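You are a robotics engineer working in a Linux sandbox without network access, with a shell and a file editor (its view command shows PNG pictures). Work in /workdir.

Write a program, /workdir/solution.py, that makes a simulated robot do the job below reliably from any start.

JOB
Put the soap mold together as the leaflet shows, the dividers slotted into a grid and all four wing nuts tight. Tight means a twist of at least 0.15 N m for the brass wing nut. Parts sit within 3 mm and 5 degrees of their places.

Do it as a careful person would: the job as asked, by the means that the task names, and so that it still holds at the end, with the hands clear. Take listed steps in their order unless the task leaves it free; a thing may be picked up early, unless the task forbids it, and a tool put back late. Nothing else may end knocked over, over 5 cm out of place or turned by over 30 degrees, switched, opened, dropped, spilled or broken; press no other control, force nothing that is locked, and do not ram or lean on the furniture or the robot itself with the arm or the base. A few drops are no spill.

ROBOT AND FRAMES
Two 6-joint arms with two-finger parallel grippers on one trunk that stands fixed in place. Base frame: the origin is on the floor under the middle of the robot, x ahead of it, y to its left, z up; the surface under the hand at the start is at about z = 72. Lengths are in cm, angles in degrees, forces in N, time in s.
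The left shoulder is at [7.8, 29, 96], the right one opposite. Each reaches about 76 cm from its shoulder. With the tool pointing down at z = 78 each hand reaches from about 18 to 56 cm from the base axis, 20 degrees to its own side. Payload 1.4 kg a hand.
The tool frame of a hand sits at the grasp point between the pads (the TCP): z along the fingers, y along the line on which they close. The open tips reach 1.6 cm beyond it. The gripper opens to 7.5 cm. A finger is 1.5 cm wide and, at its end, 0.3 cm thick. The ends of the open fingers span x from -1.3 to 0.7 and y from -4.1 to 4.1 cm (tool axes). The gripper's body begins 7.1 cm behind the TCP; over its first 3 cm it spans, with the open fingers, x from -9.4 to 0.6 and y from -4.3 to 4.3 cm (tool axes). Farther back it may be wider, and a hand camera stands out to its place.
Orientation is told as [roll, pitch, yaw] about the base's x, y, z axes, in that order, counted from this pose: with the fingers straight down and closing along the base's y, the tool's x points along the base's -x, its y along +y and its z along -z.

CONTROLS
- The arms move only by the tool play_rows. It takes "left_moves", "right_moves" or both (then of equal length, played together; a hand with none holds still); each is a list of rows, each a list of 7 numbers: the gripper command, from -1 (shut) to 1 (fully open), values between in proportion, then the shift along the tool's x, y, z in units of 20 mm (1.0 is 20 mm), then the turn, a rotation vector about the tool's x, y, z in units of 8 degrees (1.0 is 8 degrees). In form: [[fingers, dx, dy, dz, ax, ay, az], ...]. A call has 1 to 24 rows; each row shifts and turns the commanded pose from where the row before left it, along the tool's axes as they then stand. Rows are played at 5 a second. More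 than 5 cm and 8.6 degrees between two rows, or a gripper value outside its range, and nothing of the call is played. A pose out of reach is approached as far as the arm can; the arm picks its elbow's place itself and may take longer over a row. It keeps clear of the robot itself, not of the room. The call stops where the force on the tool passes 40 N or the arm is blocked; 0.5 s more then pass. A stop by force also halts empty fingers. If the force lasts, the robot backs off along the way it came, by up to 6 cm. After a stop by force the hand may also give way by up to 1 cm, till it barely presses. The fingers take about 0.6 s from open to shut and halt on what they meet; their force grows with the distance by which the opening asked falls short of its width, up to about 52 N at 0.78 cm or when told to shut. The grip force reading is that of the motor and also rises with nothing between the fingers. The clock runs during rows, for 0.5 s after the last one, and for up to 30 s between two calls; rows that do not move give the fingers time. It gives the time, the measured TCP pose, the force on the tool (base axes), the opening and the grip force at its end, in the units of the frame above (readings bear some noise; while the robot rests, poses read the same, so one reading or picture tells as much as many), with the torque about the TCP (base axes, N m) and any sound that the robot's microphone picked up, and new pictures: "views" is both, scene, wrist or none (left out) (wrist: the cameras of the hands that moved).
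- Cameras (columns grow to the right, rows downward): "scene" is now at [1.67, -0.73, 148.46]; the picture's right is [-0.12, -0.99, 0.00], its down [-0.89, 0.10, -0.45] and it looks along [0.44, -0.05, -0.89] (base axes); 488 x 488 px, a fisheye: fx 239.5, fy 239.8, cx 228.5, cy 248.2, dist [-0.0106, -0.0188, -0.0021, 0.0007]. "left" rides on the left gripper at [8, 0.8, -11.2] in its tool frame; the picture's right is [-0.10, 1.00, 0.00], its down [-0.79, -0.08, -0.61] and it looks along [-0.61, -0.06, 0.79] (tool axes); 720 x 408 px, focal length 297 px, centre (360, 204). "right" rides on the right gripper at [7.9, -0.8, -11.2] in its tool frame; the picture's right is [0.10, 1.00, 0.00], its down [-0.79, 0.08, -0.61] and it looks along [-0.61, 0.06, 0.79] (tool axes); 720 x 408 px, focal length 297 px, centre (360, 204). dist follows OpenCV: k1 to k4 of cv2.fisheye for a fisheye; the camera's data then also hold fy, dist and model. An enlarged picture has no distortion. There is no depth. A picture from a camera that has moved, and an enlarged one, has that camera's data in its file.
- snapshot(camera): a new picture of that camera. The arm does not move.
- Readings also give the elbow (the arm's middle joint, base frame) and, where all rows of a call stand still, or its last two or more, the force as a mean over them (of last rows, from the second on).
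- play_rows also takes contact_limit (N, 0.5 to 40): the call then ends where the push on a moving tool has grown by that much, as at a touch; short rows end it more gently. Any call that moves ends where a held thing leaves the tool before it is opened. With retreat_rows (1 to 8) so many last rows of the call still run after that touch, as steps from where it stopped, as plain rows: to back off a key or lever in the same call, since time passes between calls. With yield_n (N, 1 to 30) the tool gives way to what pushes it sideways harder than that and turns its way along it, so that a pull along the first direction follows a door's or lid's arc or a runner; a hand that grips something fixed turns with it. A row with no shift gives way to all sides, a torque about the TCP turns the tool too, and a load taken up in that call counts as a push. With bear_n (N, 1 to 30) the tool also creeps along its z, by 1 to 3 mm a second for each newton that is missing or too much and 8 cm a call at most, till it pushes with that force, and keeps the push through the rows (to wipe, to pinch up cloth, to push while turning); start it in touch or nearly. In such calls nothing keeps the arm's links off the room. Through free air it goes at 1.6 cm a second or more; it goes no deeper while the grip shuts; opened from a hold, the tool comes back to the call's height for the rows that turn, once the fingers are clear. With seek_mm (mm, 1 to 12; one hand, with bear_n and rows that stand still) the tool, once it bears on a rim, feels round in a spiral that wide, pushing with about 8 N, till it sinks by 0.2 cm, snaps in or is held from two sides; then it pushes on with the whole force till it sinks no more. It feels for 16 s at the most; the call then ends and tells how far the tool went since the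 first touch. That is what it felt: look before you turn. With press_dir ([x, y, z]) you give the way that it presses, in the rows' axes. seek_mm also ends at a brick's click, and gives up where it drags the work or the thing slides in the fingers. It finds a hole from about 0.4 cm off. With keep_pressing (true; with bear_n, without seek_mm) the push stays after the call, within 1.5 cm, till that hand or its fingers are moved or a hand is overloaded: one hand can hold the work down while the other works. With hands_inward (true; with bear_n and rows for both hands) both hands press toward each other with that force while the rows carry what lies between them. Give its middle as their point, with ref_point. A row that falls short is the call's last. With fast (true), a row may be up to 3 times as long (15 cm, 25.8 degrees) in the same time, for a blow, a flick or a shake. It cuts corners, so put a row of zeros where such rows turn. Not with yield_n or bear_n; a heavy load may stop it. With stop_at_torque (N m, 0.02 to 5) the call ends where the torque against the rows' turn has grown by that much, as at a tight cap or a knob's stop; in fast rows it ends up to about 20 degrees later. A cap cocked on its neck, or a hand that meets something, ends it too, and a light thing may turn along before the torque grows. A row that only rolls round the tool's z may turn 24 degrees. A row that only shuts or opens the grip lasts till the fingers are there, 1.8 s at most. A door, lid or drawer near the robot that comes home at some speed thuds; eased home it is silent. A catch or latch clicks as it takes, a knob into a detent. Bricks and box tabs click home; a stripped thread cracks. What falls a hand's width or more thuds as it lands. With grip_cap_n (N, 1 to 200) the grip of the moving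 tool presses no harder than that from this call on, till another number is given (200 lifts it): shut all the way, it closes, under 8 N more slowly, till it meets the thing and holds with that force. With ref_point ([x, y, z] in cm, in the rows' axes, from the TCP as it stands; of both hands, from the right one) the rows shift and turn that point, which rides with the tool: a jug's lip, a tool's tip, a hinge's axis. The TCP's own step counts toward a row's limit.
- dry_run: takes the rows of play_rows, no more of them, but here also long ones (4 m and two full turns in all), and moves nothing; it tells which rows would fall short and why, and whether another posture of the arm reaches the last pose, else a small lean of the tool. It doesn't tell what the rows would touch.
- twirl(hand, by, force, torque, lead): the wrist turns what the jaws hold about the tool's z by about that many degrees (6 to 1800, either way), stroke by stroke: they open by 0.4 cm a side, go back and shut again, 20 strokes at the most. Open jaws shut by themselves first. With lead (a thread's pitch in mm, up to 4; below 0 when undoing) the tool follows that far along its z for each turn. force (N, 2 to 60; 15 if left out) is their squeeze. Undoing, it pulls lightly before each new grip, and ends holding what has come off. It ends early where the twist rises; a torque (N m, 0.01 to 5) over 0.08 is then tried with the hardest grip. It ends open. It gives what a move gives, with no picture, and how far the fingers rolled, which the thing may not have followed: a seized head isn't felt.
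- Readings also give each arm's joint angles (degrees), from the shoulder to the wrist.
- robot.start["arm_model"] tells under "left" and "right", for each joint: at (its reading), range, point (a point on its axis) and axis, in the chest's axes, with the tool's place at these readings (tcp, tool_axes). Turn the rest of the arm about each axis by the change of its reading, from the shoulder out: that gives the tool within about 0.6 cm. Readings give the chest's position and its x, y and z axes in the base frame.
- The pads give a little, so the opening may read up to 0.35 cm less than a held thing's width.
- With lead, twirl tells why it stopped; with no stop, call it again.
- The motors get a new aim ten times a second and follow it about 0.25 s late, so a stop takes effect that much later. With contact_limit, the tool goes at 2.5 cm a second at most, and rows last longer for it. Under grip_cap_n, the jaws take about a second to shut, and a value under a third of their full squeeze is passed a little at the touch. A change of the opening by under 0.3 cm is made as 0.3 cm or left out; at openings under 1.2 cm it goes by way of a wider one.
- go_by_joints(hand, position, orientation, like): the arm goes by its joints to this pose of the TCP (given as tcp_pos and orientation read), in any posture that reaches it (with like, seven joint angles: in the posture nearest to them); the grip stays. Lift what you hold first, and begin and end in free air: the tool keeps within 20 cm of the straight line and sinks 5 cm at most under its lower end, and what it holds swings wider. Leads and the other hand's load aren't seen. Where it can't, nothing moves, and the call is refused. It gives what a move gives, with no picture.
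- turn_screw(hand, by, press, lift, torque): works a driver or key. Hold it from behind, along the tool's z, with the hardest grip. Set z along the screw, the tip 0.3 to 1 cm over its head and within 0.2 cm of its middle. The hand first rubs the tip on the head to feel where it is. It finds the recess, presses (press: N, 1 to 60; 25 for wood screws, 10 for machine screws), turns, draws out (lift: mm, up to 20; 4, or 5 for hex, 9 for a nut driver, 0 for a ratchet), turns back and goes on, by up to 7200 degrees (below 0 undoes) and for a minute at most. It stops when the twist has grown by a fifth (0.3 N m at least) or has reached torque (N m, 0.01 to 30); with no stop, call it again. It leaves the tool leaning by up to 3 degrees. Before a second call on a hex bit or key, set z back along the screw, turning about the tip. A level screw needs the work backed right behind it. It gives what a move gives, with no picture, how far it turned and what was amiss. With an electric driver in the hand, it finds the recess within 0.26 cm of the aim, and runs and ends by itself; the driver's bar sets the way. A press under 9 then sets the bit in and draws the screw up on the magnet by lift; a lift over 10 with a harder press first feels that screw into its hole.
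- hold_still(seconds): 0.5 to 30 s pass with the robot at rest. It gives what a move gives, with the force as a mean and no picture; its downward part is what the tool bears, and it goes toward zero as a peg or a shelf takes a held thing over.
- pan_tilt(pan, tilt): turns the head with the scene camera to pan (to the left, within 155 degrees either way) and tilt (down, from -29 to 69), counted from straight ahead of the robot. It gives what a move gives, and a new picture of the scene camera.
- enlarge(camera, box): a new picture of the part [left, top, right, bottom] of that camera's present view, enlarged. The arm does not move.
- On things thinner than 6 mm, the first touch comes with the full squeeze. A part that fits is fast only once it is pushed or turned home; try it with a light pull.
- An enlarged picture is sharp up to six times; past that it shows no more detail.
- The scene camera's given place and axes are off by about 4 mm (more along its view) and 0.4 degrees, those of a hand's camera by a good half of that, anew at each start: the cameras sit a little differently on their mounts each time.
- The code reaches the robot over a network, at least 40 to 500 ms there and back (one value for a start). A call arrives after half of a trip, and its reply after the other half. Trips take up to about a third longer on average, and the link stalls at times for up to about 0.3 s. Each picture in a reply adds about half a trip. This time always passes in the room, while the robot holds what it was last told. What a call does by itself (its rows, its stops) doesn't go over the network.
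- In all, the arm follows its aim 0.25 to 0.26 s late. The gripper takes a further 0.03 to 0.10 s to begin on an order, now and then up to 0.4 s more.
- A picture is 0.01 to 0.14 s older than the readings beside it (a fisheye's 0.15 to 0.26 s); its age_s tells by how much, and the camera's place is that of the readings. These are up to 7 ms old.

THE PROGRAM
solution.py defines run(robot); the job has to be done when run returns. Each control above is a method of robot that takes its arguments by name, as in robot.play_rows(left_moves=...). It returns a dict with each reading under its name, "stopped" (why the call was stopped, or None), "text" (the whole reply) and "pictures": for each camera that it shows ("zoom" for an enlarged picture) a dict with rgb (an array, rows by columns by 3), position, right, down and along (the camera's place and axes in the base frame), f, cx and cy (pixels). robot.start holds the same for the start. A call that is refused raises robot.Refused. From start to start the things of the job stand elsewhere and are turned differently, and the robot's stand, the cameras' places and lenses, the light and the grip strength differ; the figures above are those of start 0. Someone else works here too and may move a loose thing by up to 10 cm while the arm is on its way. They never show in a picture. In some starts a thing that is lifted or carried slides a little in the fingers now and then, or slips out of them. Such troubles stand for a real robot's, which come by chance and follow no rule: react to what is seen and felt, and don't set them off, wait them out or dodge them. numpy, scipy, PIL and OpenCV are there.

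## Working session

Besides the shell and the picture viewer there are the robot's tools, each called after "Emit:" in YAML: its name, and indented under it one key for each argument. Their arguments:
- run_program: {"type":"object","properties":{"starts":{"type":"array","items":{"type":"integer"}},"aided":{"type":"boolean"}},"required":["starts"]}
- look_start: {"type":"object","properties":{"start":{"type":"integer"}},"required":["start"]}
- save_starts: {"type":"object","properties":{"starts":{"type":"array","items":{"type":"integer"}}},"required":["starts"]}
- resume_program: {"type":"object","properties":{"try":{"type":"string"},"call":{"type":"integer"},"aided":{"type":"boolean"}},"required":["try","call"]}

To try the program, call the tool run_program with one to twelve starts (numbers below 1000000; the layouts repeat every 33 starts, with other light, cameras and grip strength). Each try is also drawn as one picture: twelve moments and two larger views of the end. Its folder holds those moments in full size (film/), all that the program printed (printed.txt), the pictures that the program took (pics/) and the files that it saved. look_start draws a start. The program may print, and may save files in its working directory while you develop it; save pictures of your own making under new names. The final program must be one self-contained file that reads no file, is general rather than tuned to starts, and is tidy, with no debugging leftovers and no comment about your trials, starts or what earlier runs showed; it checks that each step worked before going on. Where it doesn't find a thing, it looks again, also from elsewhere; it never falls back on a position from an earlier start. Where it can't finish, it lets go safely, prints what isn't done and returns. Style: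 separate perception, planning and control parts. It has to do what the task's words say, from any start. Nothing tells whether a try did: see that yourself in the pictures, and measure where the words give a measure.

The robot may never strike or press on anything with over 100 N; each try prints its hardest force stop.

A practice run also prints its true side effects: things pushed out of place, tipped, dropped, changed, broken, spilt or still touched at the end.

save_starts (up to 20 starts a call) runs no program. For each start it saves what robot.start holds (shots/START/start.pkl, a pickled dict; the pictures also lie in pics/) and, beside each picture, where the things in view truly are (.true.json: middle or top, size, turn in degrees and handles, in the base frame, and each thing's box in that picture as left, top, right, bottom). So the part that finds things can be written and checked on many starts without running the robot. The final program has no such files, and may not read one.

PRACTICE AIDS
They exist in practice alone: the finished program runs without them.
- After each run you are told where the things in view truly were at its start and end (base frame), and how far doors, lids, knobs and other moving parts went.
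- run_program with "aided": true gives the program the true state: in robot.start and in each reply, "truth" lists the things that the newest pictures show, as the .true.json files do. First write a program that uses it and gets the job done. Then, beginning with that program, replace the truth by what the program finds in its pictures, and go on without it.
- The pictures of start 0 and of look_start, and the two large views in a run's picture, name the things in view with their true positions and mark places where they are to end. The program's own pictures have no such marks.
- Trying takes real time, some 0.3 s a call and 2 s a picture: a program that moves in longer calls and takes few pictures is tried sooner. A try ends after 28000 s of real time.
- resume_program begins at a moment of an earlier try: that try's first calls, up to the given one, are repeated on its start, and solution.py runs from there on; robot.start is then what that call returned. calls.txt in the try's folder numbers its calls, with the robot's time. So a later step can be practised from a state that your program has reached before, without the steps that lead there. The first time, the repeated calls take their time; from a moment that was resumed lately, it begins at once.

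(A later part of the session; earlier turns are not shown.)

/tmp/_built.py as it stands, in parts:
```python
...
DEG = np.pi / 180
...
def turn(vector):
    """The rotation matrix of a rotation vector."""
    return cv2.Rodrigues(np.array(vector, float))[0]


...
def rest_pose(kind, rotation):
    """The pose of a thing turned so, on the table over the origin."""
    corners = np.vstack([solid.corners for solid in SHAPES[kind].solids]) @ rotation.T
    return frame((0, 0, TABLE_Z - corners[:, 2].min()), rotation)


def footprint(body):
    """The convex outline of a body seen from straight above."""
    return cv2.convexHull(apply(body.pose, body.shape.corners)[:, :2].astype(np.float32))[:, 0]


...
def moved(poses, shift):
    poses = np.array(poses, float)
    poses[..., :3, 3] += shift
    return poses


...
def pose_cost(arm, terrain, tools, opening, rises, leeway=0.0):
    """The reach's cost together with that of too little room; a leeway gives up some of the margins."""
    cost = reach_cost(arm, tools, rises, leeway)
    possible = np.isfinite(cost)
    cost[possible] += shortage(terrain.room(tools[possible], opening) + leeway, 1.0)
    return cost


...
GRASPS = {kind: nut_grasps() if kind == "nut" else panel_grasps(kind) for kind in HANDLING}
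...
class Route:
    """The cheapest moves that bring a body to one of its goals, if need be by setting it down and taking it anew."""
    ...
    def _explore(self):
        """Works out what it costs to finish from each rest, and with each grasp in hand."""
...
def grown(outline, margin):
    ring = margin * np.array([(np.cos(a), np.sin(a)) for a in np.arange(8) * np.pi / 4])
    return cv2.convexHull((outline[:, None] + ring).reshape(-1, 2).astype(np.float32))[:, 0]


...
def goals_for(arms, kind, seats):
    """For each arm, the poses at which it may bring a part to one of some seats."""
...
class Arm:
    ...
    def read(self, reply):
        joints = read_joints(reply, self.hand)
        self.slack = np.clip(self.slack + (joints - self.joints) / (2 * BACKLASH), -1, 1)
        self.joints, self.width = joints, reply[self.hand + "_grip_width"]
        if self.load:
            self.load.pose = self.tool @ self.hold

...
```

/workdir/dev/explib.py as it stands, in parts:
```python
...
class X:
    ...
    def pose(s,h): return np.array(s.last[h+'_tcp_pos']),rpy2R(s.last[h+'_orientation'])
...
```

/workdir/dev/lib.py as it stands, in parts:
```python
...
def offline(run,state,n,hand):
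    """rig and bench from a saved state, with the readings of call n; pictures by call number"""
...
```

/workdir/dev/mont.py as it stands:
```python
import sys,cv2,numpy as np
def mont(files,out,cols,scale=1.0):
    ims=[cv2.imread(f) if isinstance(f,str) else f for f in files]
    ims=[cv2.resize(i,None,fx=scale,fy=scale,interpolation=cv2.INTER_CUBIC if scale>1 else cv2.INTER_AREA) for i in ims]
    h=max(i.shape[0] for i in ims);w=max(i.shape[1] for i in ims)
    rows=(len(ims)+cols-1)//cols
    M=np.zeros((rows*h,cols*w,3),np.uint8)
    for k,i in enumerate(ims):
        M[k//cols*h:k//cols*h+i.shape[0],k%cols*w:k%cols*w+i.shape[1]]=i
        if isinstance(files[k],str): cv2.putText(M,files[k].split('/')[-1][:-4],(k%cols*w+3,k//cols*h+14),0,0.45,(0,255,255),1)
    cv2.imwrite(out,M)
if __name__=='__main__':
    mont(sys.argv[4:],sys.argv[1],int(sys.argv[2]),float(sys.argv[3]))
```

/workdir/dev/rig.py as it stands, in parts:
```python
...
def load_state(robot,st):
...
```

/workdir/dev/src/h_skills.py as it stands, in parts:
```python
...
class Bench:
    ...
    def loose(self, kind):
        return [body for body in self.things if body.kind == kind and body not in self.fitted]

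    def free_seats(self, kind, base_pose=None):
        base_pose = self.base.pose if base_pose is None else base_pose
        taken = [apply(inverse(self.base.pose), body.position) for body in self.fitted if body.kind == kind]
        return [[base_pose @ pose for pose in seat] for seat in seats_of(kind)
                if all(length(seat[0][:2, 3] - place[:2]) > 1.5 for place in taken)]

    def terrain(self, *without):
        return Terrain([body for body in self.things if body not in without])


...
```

```bash
cd /workdir/dev/; cat src/i_job.py; cat rig.py explib2.py e22.py e23.py tr.sh
```

```text
# ======================================================================================
# The job
# ======================================================================================

ORDER = ("long wall", "short wall", "white divider", "green divider", "bar", "nut")     # as the leaflet shows


class Job:
    """Puts the mold together step by step; a step that goes wrong is looked into and tried again."""

    def __init__(self, robot):
        self.rig = Rig(robot)
        self.arms = self.rig.arms
        self.bench = self.hands = None
        self.pick = None                  # the last pick that was begun
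        self.false_leads = []             # things as they were believed to be, but were not found by the hand

    def run(self):
        self.get_bearings()
        self.bring_base_near()
        for kind in ORDER:
            self.persist(lambda: self.fit_next(kind), 10 + 6 * len(seats_of(kind)))
        self.bench.tight = self.bench.tight[-1:]
        self.persist(self.tighten_next, 10)
        for arm in self.arms:
            self.hands.park(arm)

    def persist(self, step, tries):
        """Repeats a step till it tells that it has nothing left to do."""
        last = Trouble("a step makes no headway")
        for _ in range(tries):
            try:
                if not step():
                    return
            except (Trouble, self.rig.robot.Refused) as trouble:
                last = trouble
                report("TROUBLE", trouble)
                self.recover(trouble)
        raise Trouble(str(last))

    # ---- finding things ----

    def get_bearings(self):
        """Finds the kit, learns the arms' errors from it, and checks each find with the hand cameras."""
        rig = self.rig
        rig.follow({arm: spaced(arm.side, [arm.joints, posture(PARKED, arm.side)], 3.5) for arm in self.arms})
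        things = []
        for pan in (0, 12, -12):
            rig.aim_head(pan)
            views = rig.overview()
            things = survey(views)
            if sum(lacking(things).values()) < 4 and "base" not in lacking(things):
                break
        hand_views = calibrate(rig, things, views)
        rated = qualities(hand_views, things)
        report("survey", dict(lacking(things)), [(b.kind[:7], round(q, 2)) for b, q in rated.items() if q < 0.4])
        things = [body for group in rigid_groups(things) for body in group
                  if min(rated.get(member, 1) for member in group) > LEAST_QUALITY]
        if rig.pan:
            rig.aim_head(0)
        for outlook in [[view] for view in hand_views] + [views]:
            if lacking(things):
                found = survey(outlook, things)
                if found: report("found", [(b.kind, b.position) for b in found])   # DEV
                things += self.borne_out(found, things, hand_views + views)
        if "base" in lacking(things):
            raise Trouble("the mold's base is not to be seen")
        self.bench = Bench(things)
        self.hands = Hands(rig, self.bench)
        if lacking(things).keys() - {"leaflet"}:
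            self.search()
        save_state(rig, self.bench, "calibrated")

    @staticmethod
    def borne_out(found, known, views):
        """Those of some new finds that views from several places bear out, fitted to them."""
        kept = []
        for group in rigid_groups(found):
            targets = [body for body in group if body.kind not in ROUGH_KINDS] or group
            if fit(views, targets, resting_freedoms(group, 0.3, 2), known + found, gap=5.0).quality() > 0.3:
                kept += group
        return kept

    def outlooks(self):
        """Views of the table from one place after another: from the head, then from the hands."""
        for arm in self.arms:
            self.hands.park(arm)
        yield self.rig.overview()
        for place, arm in itertools.product([PARKED] + LOOKOUTS, self.arms):
            self.hands.travel(arm, arm.model.tool(posture(place, arm.side)))
            self.hands.look(arm)
            yield self.hands.views

    def bias(self, body, missed):
        """A find is likelier near where a thing went missing, and less so where the hand has found nothing."""
        away = min([length(body.position - other.position) for other in missed if other.kind == body.kind], default=0)
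        doubts = sum(lead.kind == body.kind and length(lead.position - body.position) < 1.5 for lead in self.false_leads)
        return -0.003 * np.clip(away - 12, 0, 25) - 0.03 * doubts

    def search(self, suspect=None):
        """Checks all things against new pictures, and looks for those that are not where they were."""
        bench, missed, moved = self.bench, [], []
        held = [arm.load for arm in self.arms if arm.load]
        for number, views in enumerate(self.outlooks()):
            if number == 0:
                rated = qualities(views, bench.things)
                for group in bench.groups():
                    worth = np.mean([rated[body] for body in group if body in rated] or [1])
                    single = len(group) == 1 and group[0].kind in KIT.keys() & HANDLING.keys()
                    if group[0] not in held and (worth < 0.2 or suspect in group and (single or worth < 0.35)):
                        (missed if single else moved).append(group)
                missed = [group[0] for group in missed]
                bench.things[:] = [body for body in bench.things if body not in missed]
                report("lost", [(b.kind, round(rated.get(b, -1), 2)) for b in missed], [g[0].kind for g in moved])
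            moved = [group for group in moved if not find_moved(views, group, bench.things)]
            table = TableMap(views)
            for kind, count in lacking(bench.things).items():
                if kind.endswith("rack"):
                    bench.things += find_rack(table, kind, bench.things)
                elif kind in HANDLING:
                    for body in find_parts(table, kind, bench.things, count, lambda find: self.bias(find, missed)):
                        body.setbacks = [s for old in missed for s in old.setbacks if overlap(old, body) > 0]
                        bench.things.append(body)
                        report("found", number, body.kind, body.position, body.pose[2, 2].round(1))
            if not moved and not lacking(bench.things).keys() - {"leaflet"}:
                return
        raise Trouble("not found: " + ", ".join([group[0].kind for group in moved] + list(lacking(bench.things))))

    def recover(self, trouble):
        """Gets the hands clear after a step has gone wrong, and looks anew where things may have moved."""
        hands, pick = self.hands, self.pick
        if pick:
            pick.body.setbacks.append((pick.arm, pick.grasp))
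        try:
            for arm in self.arms:
                self.get_clear(arm)
                if arm.load and not arm.load.kind.endswith("divider") and len(arm.load.setbacks) % 2 == 0:
                    hands.put_back(arm)
        except Trouble as further:
            report("FURTHER", further)
            trouble = further if isinstance(further, Astray) else trouble
        if isinstance(trouble, Astray):
            self.false_leads.append(Body(trouble.body.kind, trouble.body.pose))
            self.search(trouble.body)

    def get_clear(self, arm):
        """Raises a hand from what it is at; a nut that is on its stud is left there."""
        if arm.load in self.bench.fitted:
            self.hands.release_nut(arm, 0.3)
        elif not arm.load and arm.opening < arm.width + 0.1 < 3.0:
            self.hands.let_go(arm, arm.width + 1.2)
        if arm.tool[2, 3] < 86:
            self.hands.back_off(arm)

    # ---- moving parts ----

    def route(self, body, base_pose, later=None, keep_free=()):
        goals = goals_for(self.arms, body.kind, self.bench.free_seats(body.kind, base_pose))
        return Route(self.arms, body, goals, self.bench.terrain(body), later, keep_free)

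    def move(self, routes, clearing=False):
        """Takes the part with the cheapest route one move further: into the mold, or to a better place."""
        hands = self.hands
        arm = next((arm for arm in self.arms if arm.load), None)
        if arm:
            route = next(route for route in routes if route.body is arm.load)
        else:
            (cost, self.pick), route = min(((route.pick(clearing), route) for route in routes), key=lambda o: o[0][0])
            report("plan", route.kind, round(cost, 2), route.body.position)
            if self.pick is None:
                raise Trouble(f"no way to take the {route.kind}")
            arm = self.pick.arm
            if not hands.take(self.pick):
                return
        pose, final = route.place(arm, inverse(arm.hold), clearing)
        if not final and not (self.pick.skewed and route.kind == "nut"):
            match = hands.look(arm, close=arm.load.position if route.kind == "nut" else None)
            report("  held", round(match.quality(arm.load), 2), tw(self.pick.grasp, inverse(arm.hold)), short(true_of(arm.load)))
            pose, final = route.place(arm, inverse(arm.hold), clearing)
        if not final:
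            hands.set_down(arm, pose, inverse(arm.hold))
            report("  true", short(true_of(route.body)))
        elif route.kind == "nut":
            hands.start_nut(arm, pose)
        else:
            hands.fit_in(arm, pose)
        if final: report("FITTED", route.kind, short(true_of(route.body))); save_state(self.rig, self.bench, route.kind.replace(" ", "_"))   # DEV
        self.pick = None

    def bring_base_near(self):
        """Clears a way for the base and draws it to where the hands reach all of it."""
        bench = self.bench
        goal = base_goal(self.arms, bench.things, bench.base)

        def step():
            blocking = [arm.load for arm in self.arms if arm.load] or in_the_way(bench.things, bench.base, goal)
            if blocking:
                future = Body("base", goal)
                later = Terrain([future] + [b for b in bench.things if b is not bench.base and b not in blocking])
                keep_free = [grown(corridor(bench.base, goal), 2), grown(footprint(future), 4.5)]
                self.move([self.route(body, goal, later, keep_free) for body in blocking], clearing=True)
                return True
            if length(bench.base.position - goal[:3, 3]) < 3 and base_place_cost(self.arms, bench.base.pose) \
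                    < base_place_cost(self.arms, goal) + 2:
                return False
            self.hands.draw_base(goal)
            return True

        self.persist(step, 30)
        save_state(self.rig, bench, "drawn")

    def fit_next(self, kind):
        """Makes one move toward having all parts of a kind in place; tells False once they are."""
        bench = self.bench
        if not any(arm.load for arm in self.arms) and self.tighten_next():
            return True
        if not bench.free_seats(kind):
            return False
        if not bench.loose(kind):
            raise Trouble(f"a {kind} is missing")
        keep_free = [grown(footprint(bench.base), 3)]
        self.move([self.route(body, bench.base.pose, None, keep_free) for body in bench.loose(kind)])
        return True

    def tighten_next(self):
        """Tightens a nut that is on its stud and not known to be tight; tells False if there is none."""
        for nut in self.bench.fitted:
            if nut.kind == "nut" and nut not in self.bench.tight:
                arm = min(self.arms, key=lambda arm: stroke_cost(arm, nut.position + Z * 2)
                          + 0.5 * (length(arm.tool[:3, 3] - nut.position) > 4))
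                self.hands.tighten(arm, nut)
                self.bench.tight.append(nut)
                report("TIGHT", short(true_of(nut))); save_state(self.rig, self.bench, "tight")   # DEV
                return True
        return False

    # ---- ending early ----

    def give_up(self, trouble):
        """Puts down what is held, takes the hands away and tells what is not done."""
        for arm in self.arms if self.hands else ():
            try:
                self.get_clear(arm)
                if arm.load:
                    self.hands.put_back(arm)
                self.hands.park(arm)
            except (Trouble, self.rig.robot.Refused) as further:
                print("While letting go:", further)
        left = [f"{len(self.bench.free_seats(kind))} x {kind}" for kind in ORDER
                if self.bench.free_seats(kind)] if self.bench else ["all parts"]
        slack = 4 - len(self.bench.tight) if self.bench else 4
        print(f"Not done, because {trouble}. Still to fit: {', '.join(left) or 'nothing'}; nuts not tight: {slack}.")


def run(robot):
    job = Job(robot)
    try:
        job.run()
        print("The mold is together and all four wing nuts are tight.")
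    except (Trouble, robot.Refused) as trouble:
        job.give_up(trouble)

# ---- experiment harness ----
import pickle, time
np.set_printoptions(precision=2,suppress=True,linewidth=200)
def tw(a,b): return twist_between(a,b)*[1,1,1,57.3,57.3,57.3]
TAP=[];MAX_CALLS=[500];MAX_WALL=[1500];T0=time.time()
class Budget(BaseException): pass
class Tap:
    def __init__(s,robot): s._r=robot; s.log=[('start',{},robot.start,None)]; s.start=robot.start; s.Refused=robot.Refused; s.truth=robot.start.get('truth',[]); s.seen={}; s.time=0; s.looks=[]
    def __getattr__(s,name):
        f=getattr(s._r,name)
        def call(**kw):
            if len(s.log)==2: globals()['T0']=time.time()
            if len(s.log)>1 and len(s.log)>MAX_CALLS[0] or len(s.log)>1 and time.time()-T0>MAX_WALL[0]: raise Budget('%d calls %.0f s wall'%(len(s.log),time.time()-T0))
            r=f(**kw); s.log.append((name,kw,{k:v for k,v in r.items() if k!='pictures'},None))
            if r.get('truth'): s.truth=r['truth']
            s.time=r.get('time',s.time)
            return r
        return call
TRACE=open('trace.txt','w')
def report(*a): print('%d %.0fs'%(len(TAP[0].log)-1,TAP[0].time),*a,flush=True,file=TRACE)
NAMES={'long wall':'long mold','short wall':'short mold','bar':'bar','white divider':'white','green divider':'green','nut':'nut','base':'base'}
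LASTB=[None]
def true_of(body):
    c=[t for t in TAP[0].truth if NAMES[body.kind] in t['name']]
    return min(c,key=lambda t:length(np.array(t['centre'])-body.position)) if c else None
def truth_miss(hands,arm):
    t,b=true_of(arm.load),true_of(hands.bench.base) or LASTB[0];LASTB[0]=b
    if not t or not b: return ''
    B=flat(*b['centre'][:2],72,(b['yaw']+90)*DEG)
    mid=apply(arm.load.pose,(arm.load.shape.low+arm.load.shape.high)/2)
    return 'err %s t%s'%(mid-hands.bench.base.position-np.array(t['centre'])+B[:3,3],t['tilt'])
def say(rig,arm,tag=''):
    r=rig.reply;h=arm.hand
    report(tag,'p',arm.tool[:3,3],'o',tool_degrees(arm.tool[:3,:3]),'F',r[h+'_ft_force'],'T',r[h+'_ft_torque'],'w',arm.width,r['stopped'] or '')
def overlay(view,targets,scenery=(),gap=4.0):
    im=np.ascontiguousarray(view.rgb.astype(np.uint8)[...,::-1])
    e=Edges(view,targets,scenery,gap)
    if len(e.owner):
        for p,q in zip(e.pixels,e.scores(1).max(1)):
            cv2.circle(im,tuple(int(v) for v in np.rint(p*16)),12,(0,int(255*min(1,q*2)),int(255*min(1,2-2*q))),-1,cv2.LINE_AA,4)
    return im
_look=Hands.look
def _logged_look(self,arm,*a,**k):
    before=dict(things=[(b.kind,b.pose) for b in self.bench.things],tool=arm.tool,load=self.bench.things.index(arm.load) if arm.load else None)
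    m=_look(self,arm,*a,**k);n=len(TAP[0].log)-1
    for i,v in enumerate(self.views):
        cv2.imwrite('look_%04d_%d.jpg'%(n,i),overlay(v,m.targets,self.bench.things),[1,88])
    return m
Hands.look=_logged_look
def save_state(rig,bench,name):
    st=dict(n=len(TAP[0].log)-1,things=[(b.kind,b.pose) for b in bench.things],fitted=[bench.things.index(b) for b in bench.fitted],tight=[bench.things.index(b) for b in bench.tight],head=rig.head_error,tint=rig.tint,fisheye=rig.fisheye,
      arms=[dict({k:v for k,v in a.__dict__.items() if k not in('model','load')},m=a.model.__dict__,load=bench.things.index(a.load) if a.load else None) for a in rig.arms])
    for a in st['arms']: a['picture']=dict(a['picture'],rgb=a['picture']['rgb'].shape)
    st['fisheye']=dict(st['fisheye'],rgb=st['fisheye']['rgb'].shape)
    pickle.dump(st,open('state_%04d_%s.pkl'%(st['n'],name),'wb'))
def load_state(robot,st):
    bench=Bench([Body(k,p) for k,p in st['things']]);bench.fitted=[bench.things[i] for i in st['fitted']]
    bench.tight=[bench.things[i] for i in st.get('tight',[])]
    rig=Rig.__new__(Rig);rig.pan=0;rig.robot,rig.reply,rig.head_error=robot,robot.start,st['head'];rig.arms=[];rig.stop=None;rig.tint=st.get('tint',np.array([0,.05,.02]))
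    rig.fisheye=dict(st['fisheye'],rgb=np.zeros(st['fisheye']['rgb'],np.uint8))
    for d in st['arms']:
        a=Arm.__new__(Arm);d=dict(d);a.model=ArmModel(d['side']);a.model.__dict__.update(d.pop('m'));a.__dict__.update(d)
        a.picture=dict(a.picture,rgb=np.zeros(a.picture['rgb'],np.uint8))
        a.tint=d.get('tint',np.array([0,.05,0]) if d['side']>0 else np.array([0,-.12,.11]))
        a.load=None if d['load'] is None else bench.things[d['load']];rig.arms.append(a)
    return rig,bench
job_run=run
def run(robot):
    global T0
    robot.start.get('time');T0=time.time()
    t=Tap(robot);TAP.append(t)
    try: go(t)
    except Budget as e: print('BUDGET',e)
    except Exception as e:
        import traceback
        print('EXC',repr(e),[(f.name,f.lineno) for f in traceback.extract_tb(e.__traceback__)][-6:])
    finally: print('wall %.0f s, cpu %.0f s, %d calls'%(time.time()-T0,time.process_time(),len(t.log))); pickle.dump(t.log,open('log.pkl','wb'))
def resume(robot):
    st=min(STATES,key=lambda s:sum(np.abs(a['joints']-read_joints(robot.start,a['hand'])).sum() for a in s['arms']))
    return load_state(robot,st)
def short(t): return t and (t['centre'],t['yaw'],t.get('tilt'))
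def resumed_job(robot):
    rig,bench=resume(robot);job=Job.__new__(Job)
    job.rig,job.arms,job.bench,job.hands,job.pick,job.false_leads=rig,rig.arms,bench,Hands(rig,bench),None,[]
    job.get_bearings=lambda:None
    if bench.fitted: job.bring_base_near=lambda:None
    return job
def go(robot):
    MAX_CALLS[0]=1500;MAX_WALL[0]=3600
    job_run(robot)
def go(robot):
    MAX_CALLS[0]=700;MAX_WALL[0]=1500
    job=resumed_job(robot)
    try: job.run();print('DONE')
    except Trouble as e: job.give_up(e)
#!/bin/sh
# tr.sh RUN from to [pattern]
awk -v a=$2 -v b=$3 '$1>=a && $1<=b {$2="";print}' /workdir/runs/$1/trace.txt | grep -E "${4:-.}" | sed 's/  */ /g; s/\[ /[/g; s/ \]/]/g; s/0\.\([0-9]\)/.\1/g' | cut -c1-170
```

Emit:
resume_program:
  try: "030_start7"
  call: 422
  aided: true

```text
start 7: the program ran to its end; ended at 1552 s after 388 calls; force stops 0; side effects: none; picture: runs/035_start7/film.png
truly, at the start (base frame, cm): long mold wall middle [54.3, 12.9, 74.5], turned 6.0 degrees; short mold wall middle [61.0, -35.8, 74.5], turned -109.0 degrees; dark clamp bar middle [47.4, -53.3, 72.6], turned 32.0 degrees; long mold wall middle [55.2, 18.6, 74.5], turned 3.0 degrees; short mold wall middle [70.3, -32.6, 74.5], turned -93.0 degrees; dark clamp bar middle [64.8, 43.5, 72.6], turned -142.0 degrees; long white divider middle [54.5, 29.9, 75.0], turned 2.0 degrees; long white divider middle [54.7, 25.7, 75.0], turned 2.0 degrees; short green divider middle [44.5, -28.3, 75.0], turned 3.0 degrees; short green divider middle [44.7, -32.5, 75.0], turned 3.0 degrees; short green divider middle [44.9, -36.7, 75.0], turned 3.0 degrees; short green divider middle [45.1, -40.9, 75.0], turned 3.0 degrees; brass wing nut middle [32.4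, 5.6, 72.7], turned 128.0 degrees; brass wing nut middle [36.9, -1.7, 72.7], turned -93.0 degrees; brass wing nut middle [39.3, 4.5, 72.7], turned 54.0 degrees; brass wing nut middle [44.0, 5.9, 72.7], turned 102.0 degrees
truly, at the end (base frame, cm): long mold wall middle [31.9, 0.1, 76.9], turned 88.0 degrees; short mold wall middle [40.0, -11.5, 76.9], turned 178.0 degrees; dark clamp bar middle [39.9, -11.5, 80.0], turned -2.0 degrees; long mold wall middle [48.6, -0.5, 76.9], turned -92.0 degrees; short mold wall middle [40.7, 11.1, 76.9], turned -2.0 degrees; dark clamp bar middle [40.7, 11.1, 80.0], turned 178.0 degrees; long white divider middle [42.8, -0.2, 76.6], turned -92.0 degrees; long white divider middle [37.9, 0.0, 76.6], turned -92.0 degrees; short green divider middle [40.6, 6.4, 76.6], turned -2.0 degrees; short green divider middle [40.4, 2.1, 76.6], turned -2.0 degrees; short green divider middle [40.3, -2.2, 76.6], turned -2.0 degrees; short green divider middle [40.1, -6.5, 76.6], turned -2.0 degrees; brass wing nut middle [32.0, 11.4, 81.5], turned 45.0 degrees; turner motor middle [48.0, 69.5, 75.8], turned -90.0 degrees; wide divider holder middle [44.8, -34.6, 73.0], turned -87.0 degrees
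Not done, because no way to take the nut. Still to fit: 1 x nut; nuts not tight: 1.
wall 1196 s, cpu 60 s, 389 calls
```

```bash
cd /workdir; sh dev/tr.sh 035_start7 0 999
```

```text
0 plan nut .72 [24.51 -45.77 72.01]
4 inspect .55
4 take right nut [-.09 .02 0. 0. 0. .63] skew [0. 0. 0.]
6 down [-.13 .06 .01] [-.01 -.13 -.14 -.27]
7 shut 1.39 [-.09 .08 .01]
13 align .45 .48 [-.22 -.06 .35 -.22 -.06 .35] [.04 .03 .65] 3.0
17 tap [0. 0.] False [.03 .01 .35] [-.05 -.02 -.07] [-.13 .06 -.09]
24 tap [-0. 0.] False [-.01 -0. .46] [.12 .13 -.1] [.05 .2 -.12]
31 tap [0. -.04] True [.02 -.01 .46] [-.07 -.12 -.21] [-.12 -.09 -.21] [-.19 -.07 -.32]
34 catch False .36 .05
36 FITTED nut ([31.2, -11.2, 82.1], -45.0, 0)
40 seen .44 [-.26 0. 0. .76] .01
69 seen .39 [-.01 0. 0. -.42] .01
98 seen .39 [-.03 0. 0. -.93] .01
123 stroke 11 53 1 True [8.6, 82.5]
127 seen .47 [-.13 0. 0. 18.67] .01
127 TIGHT ([31.2, -11.2, 81.5], 115.0, 0)
127 plan nut .72 [3.3 -21.75 72.01]
130 inspect .53
130 take right nut [-.06 -.1 0. 0. 0. -.92] skew [0. 0. 0.]
133 down [-.01 -.06 .02] [-.02 -.43 -.17 .05]
134 shut 1.36 [-.1 -.05 -.1]
140 align .37 .54 [-.12 -.15 .71 -.12 -.15 .71] [-.04 -.03 .4] -15.0
144 align .37 .54 [.04 .02 -.01 .04 .02 -.01] [-.04 -.03 .31] -15.0
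150 tap [0. 0.] False [-.05 -.01 .21] [.15 .09 .02] [.01 .04 -.13]
156 tap [-0. 0.] False [0. -.03 .45] [-.02 -.03 0.] [.01 -.01 -.13]
160 tap [0. -.04] False [-.03 -.04 .39] [.12 .03 -.05] [.07 .03 -.06]
165 tap [.04 .05] False [.04 .03 .3] [.05 .03 -.04] [.03 .03 -.05]
169 align .37 .54 [-.04 -.05 -.02 -.04 -.05 -.02] [-.04 -.03 .48] -14.0
175 tap [-.08 -.01] True [-.09 -.05 .36] [-.03 -.02 -.1] [-.01 -.03 -.2] [-.06 -.07 -.42]
178 catch False .56 .15
180 FITTED nut ([48.4, -11.9, 82.1], -61.0, 0)
184 seen .32 [-.05 0. 0. -.85] .01
211 seen .36 [.03 0. 0. 1.82] .01
242 seen .26 [-.01 0. 0. -.19] .01
265 stroke 11 37 2 True [8.6, 82.5]
269 seen .34 [-.16 0. 0. 23.27] .01
269 TIGHT ([48.4, -11.8, 81.5], 111.0, 0)
269 plan nut .73 [54.2 41.2 72.01]
274 inspect .5
274 take left nut [.09 .05 0. 0. 0. .09] skew [0. 0. 0.]
276 down [.01 .09 -.05] [.05 .02 .4 -.03]
277 shut 1.39 [-.07 .01 -.03]
282 align .48 .49 [-.25 .18 1.03 -.25 .18 1.03] [.03 .02 -.33] err [.2 .17 -.22] t0 28.0
286 align .46 .46 [-.13 .04 -.03 -.13 .04 -.03] [.03 .02 -.36] err [.11 .13 -.18] t1 29.0
291 tap [0. 0.] True [-.03 .02 .41] [.09 -.08 -.23] [.13 .01 -.26] err [.07 .19 -.27] t1
294 catch False .3 .03 err [.02 .06 -.23] t0
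296 FITTED nut ([32.0, 11.4, 82.1], -116.0, 0)
300 seen .5 [-.04 0. 0. -.63] .01
328 seen .52 [-.03 0. 0. -.07] .01
358 seen .48 [-.02 0. 0. 2.93] .01
382 stroke 11 48 1 True [8.6, 82.5]
386 seen .33 [-.08 0. 0. 14.8] .01
386 TIGHT ([32.0, 11.4, 81.5], 45.0, 0)
386 plan nut inf [39.15 -21.84 72.01]
386 TROUBLE no way to take the nut
387 plan nut inf [39.15 -21.84 72.01]
387 TROUBLE no way to take the nut
387 plan nut inf [39.15 -21.84 72.01]
387 TROUBLE no way to take the nut
387 plan nut inf [39.15 -21.84 72.01]
387 TROUBLE no way to take the nut
387 plan nut inf [39.15 -21.84 72.01]
387 TROUBLE no way to take the nut
387 plan nut inf [39.15 -21.84 72.01]
387 TROUBLE no way to take the nut
387 plan nut inf [39.15 -21.84 72.01]
387 TROUBLE no way to take the nut
387 plan nut inf [39.15 -21.84 72.01]
387 TROUBLE no way to take the nut
387 plan nut inf [39.15 -21.84 72.01]
387 TROUBLE no way to take the nut
387 plan nut inf [39.15 -21.84 72.01]
387 TROUBLE no way to take the nut
387 plan nut inf [39.15 -21.84 72.01]
387 TROUBLE no way to take the nut
387 plan nut inf [39.15 -21.84 72.01]
387 TROUBLE no way to take the nut
387 plan nut inf [39.15 -21.84 72.01]
387 TROUBLE no way to take the nut
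387 plan nut inf [39.15 -21.84 72.01]
387 TROUBLE no way to take the nut
387 plan nut inf [39.15 -21.84 72.01]
387 TROUBLE no way to take the nut
387 plan nut inf [39.15 -21.84 72.01]
387 TROUBLE no way to take the nut
387 plan nut inf [39.15 -21.84 72.01]
387 TROUBLE no way to take the nut
387 plan nut inf [39.15 -21.84 72.01]
387 TROUBLE no way to take the nut
387 plan nut inf [39.15 -21.84 72.01]
387 TROUBLE no way to take the nut
387 plan nut inf [39.15 -21.84 72.01]
387 TROUBLE no way to take the nut
387 plan nut inf [39.15 -21.84 72.01]
387 TROUBLE no way to take the nut
387 plan nut inf [39.15 -21.84 72.01]
387 TROUBLE no way to take the nut
387 plan nut inf [39.15 -21.84 72.01]
387 TROUBLE no way to take the nut
387 plan nut inf [39.15 -21.84 72.01]
387 TROUBLE no way to take the nut
387 plan nut inf [39.15 -21.84 72.01]
387 TROUBLE no way to take the nut
387 plan nut inf [39.15 -21.84 72.01]
387 TROUBLE no way to take the nut
387 plan nut inf [39.15 -21.84 72.01]
387 TROUBLE no way to take the nut
387 plan nut inf [39.15 -21.84 72.01]
387 TROUBLE no way to take the nut
```

View /workdir/runs/035_start7/film.png

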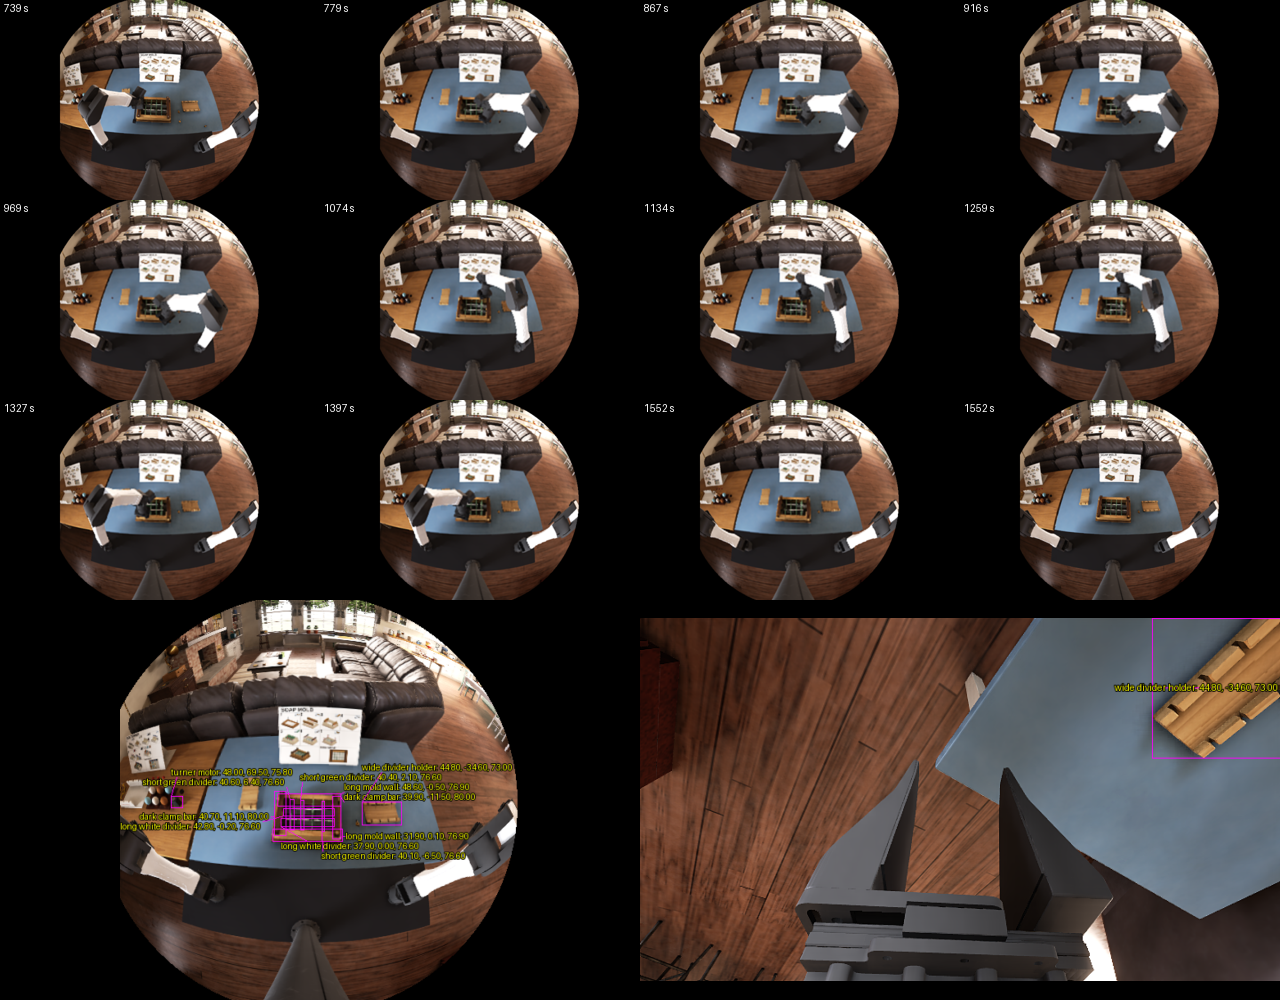

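```bash
cd /workdir/dev; cat lib.py | head -120; cat t20.py; ls ../runs/035_start7/*.pkl
```

```text
import glob,pickle,json,sys,time,os
_src=''.join(open(f).read() for f in sorted(glob.glob('/workdir/dev/src/*.py')))
open('/tmp/_built.py','w').write(_src)
exec(compile(_src,'/tmp/_built.py','exec'))
np.set_printoptions(precision=2,suppress=True,linewidth=200)
KIND={'long mold wall':'long wall','short mold wall':'short wall','dark clamp bar':'bar','long white divider':'white divider','short green divider':'green divider'}
def nut_lying(c,yaw):
    ax=np.array([np.cos(yaw),np.sin(yaw),0]); return frame(np.array([c[0],c[1],72.75])-0.95*ax,np.column_stack([np.cross(Z,ax),Z,ax]))
def truth_bodies(T):
    out=[]
    for t in T:
        c=t['centre'];y=t['yaw']*DEG
        if t['name'] in KIND: out.append(Body(KIND[t['name']],flat(*c,y)))
        elif 'nut' in t['name']: out.append(Body('nut',nut_lying(c,y-np.pi/2)))
        elif 'base' in t['name']: out.append(Body('base',flat(c[0],c[1],72,y+np.pi/2)))
        elif 'narrow' in t['name']: out.append(Body('white rack',flat(c[0],c[1],72,y+np.pi/2)))
        elif 'wide' in t['name']: out.append(Body('green rack',flat(c[0],c[1],72,y+np.pi/2)))
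    return out
def overlay(view,targets,scenery=(),k=2,gap=4.0,score=True):
    im=cv2.resize(view.rgb.astype(np.uint8)[...,::-1],None,fx=k,fy=k,interpolation=cv2.INTER_CUBIC)
    e=Edges(view,targets,scenery,gap)
    if len(e.owner):
        s=e.scores(1).max(1)
        for p,q in zip(e.pixels,s):
            c=tuple(int(v) for v in np.rint(((p+.5)*k-.5)*16))
            cv2.circle(im,c,14 if k>1 else 8,(0,int(255*min(1,q*2)),int(255*min(1,2-2*q))) if score else (255,0,255),-1,cv2.LINE_AA,4)
    return im
sys.path.insert(0,'/workdir/dev')
from mont import mont
def start0():
    L=pickle.load(open('/workdir/runs/008_start0/log.pkl','rb'))
    B=[b for b in truth_bodies(L[0][2]['truth'])]
    return B+[Body('base',flat(55,-2,72)),Body('white rack',flat(49.5,31.6,72,2*DEG)),Body('green rack',flat(46.2,-27.2,72,5*DEG))]

def read_tool(r,h): return frame(r[h+'_tcp_pos'],tool_rotation(r[h+'_orientation']))
def wrist_view(r,h,key=None):
    return View(r['pictures'][key or h],blockers=gripper_bodies(read_tool(r,h),r[h+'_grip_width']))
def tw(a,b): return twist_between(a,b)*[1,1,1,57.3,57.3,57.3]
def draw_layout(things,title='',k=3.0,extra=()):
    W,H=int(150*k),int(92*k)
    im=np.full((H,W,3),235,np.uint8)
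    f=lambda p:np.rint(np.column_stack([(72-p[:,1])*k,(97-p[:,0])*k])*16).astype(np.int32)
    for s in (1,-1):
        for r in (49,61): cv2.circle(im,tuple(int(v) for v in f(np.array([[6,30*s]]))[0]),int(r*k*16),(190,190,190),1,cv2.LINE_AA,4)
    col={'base':(60,110,160),'long wall':(60,170,230),'short wall':(30,140,255),'bar':(40,40,80),'nut':(0,0,255),'white divider':(255,255,255),'green divider':(0,160,0),'leaflet':(200,180,180),'white rack':(150,150,150),'green rack':(150,150,150)}
    for b in things:
        cv2.fillConvexPoly(im,f(footprint(b)),col[b.kind],cv2.LINE_AA,4)
        if b.kind.endswith('wall'):
            p=f(apply(b.pose,[(0,0,0),(0,-2.5,0)]));cv2.line(im,tuple(map(int,p[0])),tuple(map(int,p[1])),(0,0,0),1,cv2.LINE_AA,4)
        if b.kind=='nut':
            p=f(apply(b.pose,[(0,0,0),(0,0,4)]));cv2.line(im,tuple(map(int,p[0])),tuple(map(int,p[1])),(0,0,0),1,cv2.LINE_AA,4)
    for b in extra: cv2.polylines(im,[f(footprint(b))],True,(200,0,200),1,cv2.LINE_AA,4)
    cv2.putText(im,title,(4,14),0,.5,(0,0,0),1,cv2.LINE_AA);cv2.rectangle(im,(0,0),(W-1,H-1),(0,0,0))
    return im
def layouts():
    return {k:[Body(a,p) for a,p in v] for k,v in pickle.load(open('/workdir/dev/layouts.pkl','rb')).items()}

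from PIL import Image
def pic_groups(run):
    g={}
    for f in sorted(glob.glob(run+'/pics/*.png'),key=lambda f:int(os.path.basename(f).split('_')[0])):
        n,c=os.path.basename(f)[:-4].split('_');g.setdefault(int(n),{})[c]=f
    return list(g.values())
def load_pic(f):
    d=json.load(open(f[:-4]+'.json'));d['rgb']=np.array(Image.open(f).convert('RGB'));return d
class Replay:
    def __init__(s,run):
        run='/workdir/runs/'+run;s.L=pickle.load(open(run+'/log.pkl','rb'));s.G=pic_groups(run);s.i=0;s.g=0;s.start=s.L[0][2]
    def __getattr__(s,name):
        def call(**kw):
            s.i+=1;n,k,r,_=s.L[s.i];assert n==name,(s.i,n,name);r=dict(r)
            if n in('snapshot','enlarge','pan_tilt') or k.get('views'):
                s.g+=1;r['pictures']={c:load_pic(f) for c,f in s.G[s.g].items()}
            return r
        return call
def replay_calib(run):
    robot=Replay(run);rig=Rig(robot)
    rig.follow({a:spaced(a.side,[a.joints,posture(PARKED,a.side)],3.5) for a in rig.arms})
    rig.aim_head();V=rig.overview();things=survey(V)
    sights=calibrate(rig,things,V)
    return robot,rig,things,V,sights

def offline(run,state,n,hand):
    """rig and bench from a saved state, with the readings of call n; pictures by call number"""
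    run='/workdir/runs/'+run
    src=open('/workdir/dev/rig.py').read();i=src.index('def load_state');j=src.index('def run(')
    exec(src[i:j],globals())
    L=pickle.load(open(run+'/log.pkl','rb'));G=pic_groups(run);g=0;P={}
    for k,(name,kw,r,_) in enumerate(L):
        if k and (name in('snapshot','enlarge','pan_tilt') or kw.get('views')): g+=1;P[k]=G[g]
    class R:
        start=L[0][2];k=n
        def snapshot(s,**kw):
            s.k+=1;return {'pictures':{c:load_pic(f) for c,f in P[s.k].items()}}
        enlarge=snapshot
    rig,bench=load_state(R(),pickle.load(open(glob.glob(run+'/state_%04d*'%state)[0],'rb')))
    for k in range(state+1,n+1):
        if 'left_joint angles' in L[k][2]: rig._read(L[k][2])
    for a in rig.arms: a.trim=np.eye(4)
    return rig,bench,rig.arms[hand=='right'],L
def truth_at(L,n,name):
    for k in range(n,0,-1):
        T=[t for t in L[k][2].get('truth',[]) if name in t['name']]
        if T: return T
from lib import *
class FakeArm:
    def __init__(s,hand):
        s.hand,s.side=hand,HANDS[hand];s.model=ArmModel(s.side);s.joints=posture(PARKED,s.side);s.load=None;s.width=s.opening=4
arms=[FakeArm(h) for h in HANDS]
LL=layouts();ims=[]
def go_to(arm,terrain,tool):
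    q=arm.model.joints_for(tool);legs=way_through_air(arm,terrain,q);arm.joints=q
def others(things,b): return [t for t in things if t is not b]
def do(things,body,route,clearing,log,extra):
    for n in range(5):
        r=route()
        cost,p=r.pick(clearing)
        if p is None: log.append('FAIL '+body.kind+str(body.position[:2]));return None
        a=p.arm;a.opening=a.width=p.opening;t=p.tool
        try:
            go_to(a,Terrain(things),p.before(t))
            a.load,a.hold=body,inverse(p.grasp);a.opening=a.width=HANDLING[body.kind].thickness;a.joints=a.model.joints_for(shifted(t,Z*2))
            pose,tool,fin=r.place(a,p.grasp,clearing,upright=(body.kind!='nut') if p.skewed else None)
            go_to(a,r.terrain,shifted(tool,Z*(HANDLING[body.kind].levels[0]+1 if fin else 2)))
        except Trouble as e: log.append('TROUBLE %s %s'%(body.kind,e));a.load=None;return None
        a.load=None;body.pose=pose;a.joints=a.model.joints_for(shifted(tool,Z*3))
        if p.skew.any() or not fin or cost>1.2: log.append('%s%s%s c%.1f t%.0f%s'%(a.hand[0].upper(),':',body.kind[:5],cost,angle_between(t[:3,2],-Z)/DEG,' skew%s'%np.rint(p.skew/DEG).astype(int) if p.skew.any() else '')) if body.kind!='nut' or cost>4 else None
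        if not fin: extra.append(Body(body.kind,pose))
        if fin or clearing: return pose
    log.append('LOOP '+body.kind)
for s in map(int,sys.argv[1:]):
    t0=time.time();things=LL[s];base=things[0];log=[];extra=[];orig=[Body(b.kind,b.pose) for b in things]
    for a in arms: a.joints=posture(PARKED,a.side)
    goal=base_goal(arms,things,base);block=in_the_way(things,base,goal)
    future=Body('base',goal)
    for b in block:
        if b.kind not in HANDLING or 'div' in b.kind: log.append('FIXED '+b.kind);continue
        seats=[[goal@p for p in seat] for seat in seats_of(b.kind)]
        do(things,b,lambda:Route(arms,b,goals_for(arms,b.kind,seats),Terrain(others(things,b)),Terrain([future]+[t for t in things[1:] if t is not b and t not in in_the_way(things,base,goal)]),[grown(corridor(base,goal),2),grown(footprint(future),4.5)]),True,log,extra)
    try:
        for a in arms: g=stud_grasp(a,Terrain(things[1:]),base,goal)[1];log.append('stud t%.0f'%(angle_between(g[:3,2],-Z)/DEG))
    except Trouble as e: log.append(str(e))
    base.pose=goal;extra.append(future);done=[]
    for kind in HANDLING:
        seats=[[goal@p for p in seat] for seat in seats_of(kind)]
        for _ in range(len(seats)):
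            loose=[b for b in things if b.kind==kind and b not in done]
            mk=lambda b:Route(arms,b,goals_for(arms,kind,seats),Terrain(others(things,b)))
            b=min(loose,key=lambda b:b.position[0])
            pose=do(things,b,lambda:mk(b),False,log,extra);done.append(b)
            if pose is not None: seats=[st for st in seats if length(st[0][:3,3]-pose[:3,3])>1]
            else: things.remove(b)
    print(s,'%.0fs'%(time.time()-t0),'base',orig[0].position[:2],goal[:2,3],[b.kind[:5] for b in block],' | '.join(log),flush=True)
    ims.append(draw_layout(orig,str(s),extra=extra))
mont(ims,'/tmp/m%s.png'%sys.argv[1],4)
../runs/035_start7/log.pkl
../runs/035_start7/state_0036_nut.pkl
../runs/035_start7/state_0127_tight.pkl
../runs/035_start7/state_0180_nut.pkl
../runs/035_start7/state_0269_tight.pkl
../runs/035_start7/state_0296_nut.pkl
../runs/035_start7/state_0386_tight.pkl
```

```bash
cd /workdir/dev; cat > t40.py <<'E'
from lib import *
rig,bench,arm,L=offline('035_start7',386,386,'left')
nut=bench.loose('nut')[0];print(nut.pose, bench.base.position)
T=bench.terrain(nut)
goals=goals_for(rig.arms,'nut',bench.free_seats('nut'));print({a.hand:len(g) for a,g in goals.items()})
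r=Route(rig.arms,nut,goals,T,None,[grown(footprint(bench.base),3)])
print(r.finish)
r._explore();print(r.holding);print(np.unique(r.rests[:,:2,3].round(0),axis=0).tolist())
for a in rig.arms: print(a.hand,pose_cost(a,T,nut.pose@r.grasps,3.0,(0,3)))
# hand-over map
G=GRASPS['nut'][:10]
for x in np.arange(20,62,2.):
    row=''
    for y in np.arange(20,-21,-2.):
        R=np.array([rest_pose('nut',turn(Z*yaw*DEG)) for yaw in range(0,180,20)]);R=moved(R,(x,y,0))
        c=[pose_cost(a,T,R[:,None]@G,3.0,(0,3)).min(1) for a in rig.arms]
        v=(c[0]+c[1]).min()
        row+=' %3.1f'%v if np.isfinite(v) else '   .'
    print(x,row)
E
python3 t40.py
```

```text
Traceback (most recent call last):
  File "/workdir/dev/t40.py", line 2, in <module>
    rig,bench,arm,L=offline('035_start7',386,386,'left')
                    ~~~~~~~^^^^^^^^^^^^^^^^^^^^^^^^^^^^^
  File "/workdir/dev/lib.py", line 90, in offline
    if k and (name in('snapshot','enlarge','pan_tilt') or kw.get('views')): g+=1;P[k]=G[g]
                                                                                      ~^^^
IndexError: list index out of range
```

```bash
cd /workdir/dev; ls ../runs/035_start7/pics | head -5; ls ../runs/035_start7/pics | wc -l; cat >> lib.py <<'E'
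def state_only(run,state):
    src=open('/workdir/dev/rig.py').read();i=src.index('def load_state');j=src.index('job_run=run')
    exec(src[i:j],globals())
    class R: start=None
    return load_state(R(),pickle.load(open(glob.glob('/workdir/runs/%s/state_%04d*'%(run,state))[0],'rb')))
E
sed -i "s/^rig,bench,arm,L=.*/rig,bench=state_only('035_start7',386)/" t40.py; python3 t40.py
```

```text
472_right.json
472_right.png
473_zoom.json
473_zoom.png
480_right.json
96
[[  0.96  -0.29   0.    39.15]
 [  0.29   0.96   0.   -21.84]
 [  0.     0.     1.    72.01]
 [  0.     0.     0.     1.  ]] [40.7 -0.  72. ]
{'left': 0, 'right': 0}
[[inf inf inf inf inf inf inf inf inf inf inf inf inf inf inf inf inf inf inf inf inf inf inf inf inf inf inf inf]
 [inf inf inf inf inf inf inf inf inf inf inf inf inf inf inf inf inf inf inf inf inf inf inf inf inf inf inf inf]]
[[inf inf inf inf inf inf inf inf inf inf inf inf inf inf inf inf inf inf inf inf inf inf inf inf inf inf inf inf]
 [inf inf inf inf inf inf inf inf inf inf inf inf inf inf inf inf inf inf inf inf inf inf inf inf inf inf inf inf]]
[[24.0, -46.0], [24.0, -37.0], [24.0, -28.0], [24.0, -19.0], [24.0, -10.0], [24.0, -1.0], [24.0, 8.0], [24.0, 17.0], [24.0, 26.0], [24.0, 35.0], [24.0, 44.0], [27.0, -43.0], [27.0, -34.0], [27.0, -25.0], [27.0, 20.0], [27.0, 29.0], [27.0, 38.0], [30.0, -40.0], [30.0, -31.0], [30.0, -22.0], [30.0, 26.0], [33.0, -46.0], [33.0, -37.0], [33.0, -28.0], [33.0, 23.0], [33.0, 32.0], [33.0, 41.0], [36.0, -22.0], [39.0, 26.0], [39.0, 32.0], [39.0, 44.0], [42.0, 20.0], [42.0, 38.0], [48.0, 38.0], [48.0, 44.0], [54.0, 38.0], [57.0, -46.0], [57.0, -37.0], [57.0, -28.0], [57.0, -19.0], [57.0, -10.0], [57.0, -1.0], [57.0, 8.0], [57.0, 17.0], [57.0, 44.0]]
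left [inf inf inf inf inf inf inf inf inf inf inf inf inf inf inf inf inf inf inf inf inf inf inf inf inf inf inf inf]
right [ inf 0.39  inf 0.    inf  inf  inf 0.    inf  inf  inf  inf  inf  inf  inf  inf  inf  inf  inf  inf  inf  inf  inf  inf  inf  inf  inf  inf]
20.0    .   .   .   .   .   .   .   .   .   .   .   .   .   .   .   .   .   .   .   .   .
22.0    .   .   .   .   .   .   .   .   .   .   .   .   .   .   .   .   .   .   .   .   .
24.0    .   .   .   .   .   .   .   .   .   .   .   .   .   .   .   . 1.7 1.0 1.8 1.7 1.7
26.0  0.4 0.4 0.9 0.8 1.2   . 1.9 1.3 1.4 1.3 1.4 1.5   .   .   .   .   . 1.9 0.9 0.2 0.0
28.0  0.0 0.5 2.1   .   .   .   .   .   .   .   .   .   .   .   .   .   .   . 1.5 0.7 0.5
30.0  0.5 0.8   .   .   .   .   .   .   .   .   .   .   .   .   .   .   .   .   . 1.3 0.4
32.0  0.4 0.8   .   .   .   .   .   .   .   .   .   .   .   .   .   .   .   .   . 1.2 0.5
34.0  0.5 1.3   .   .   .   .   .   .   .   .   .   .   .   .   .   .   .   .   .   . 0.5
36.0  0.7   .   .   .   .   .   .   .   .   .   .   .   .   .   .   .   .   .   .   . 0.6
38.0  0.8   .   .   .   .   .   .   .   .   .   .   .   .   .   .   .   .   .   .   . 0.8
40.0  1.0   .   .   .   .   .   .   .   .   .   .   .   .   .   .   .   .   .   .   .   .
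42.0    .   .   .   .   .   .   .   .   .   .   .   .   .   .   .   .   .   .   .   .   .
44.0    .   .   .   .   .   .   .   .   .   .   .   .   .   .   .   .   .   .   .   .   .
46.0    .   .   .   .   .   .   .   .   .   .   .   .   .   .   .   .   .   .   .   .   .
48.0    .   .   .   .   .   .   .   .   .   .   .   .   .   .   .   .   .   .   .   .   .
50.0    .   .   .   .   .   .   .   .   .   .   .   .   .   .   .   .   .   .   .   .   .
52.0    .   .   .   .   .   .   .   .   .   .   .   .   .   .   .   .   .   .   .   .   .
54.0    .   .   .   .   .   .   .   .   .   .   .   .   .   .   .   .   .   .   .   .   .
56.0    .   .   .   .   .   .   .   .   .   .   .   .   .   .   .   .   .   .   .   .   .
58.0    .   .   .   .   .   .   .   .   .   .   .   .   .   .   .   .   .   .   .   .   .
60.0    .   .   .   .   .   .   .   .   .   .   .   .   .   .   .   .   .   .   .   .   .
```

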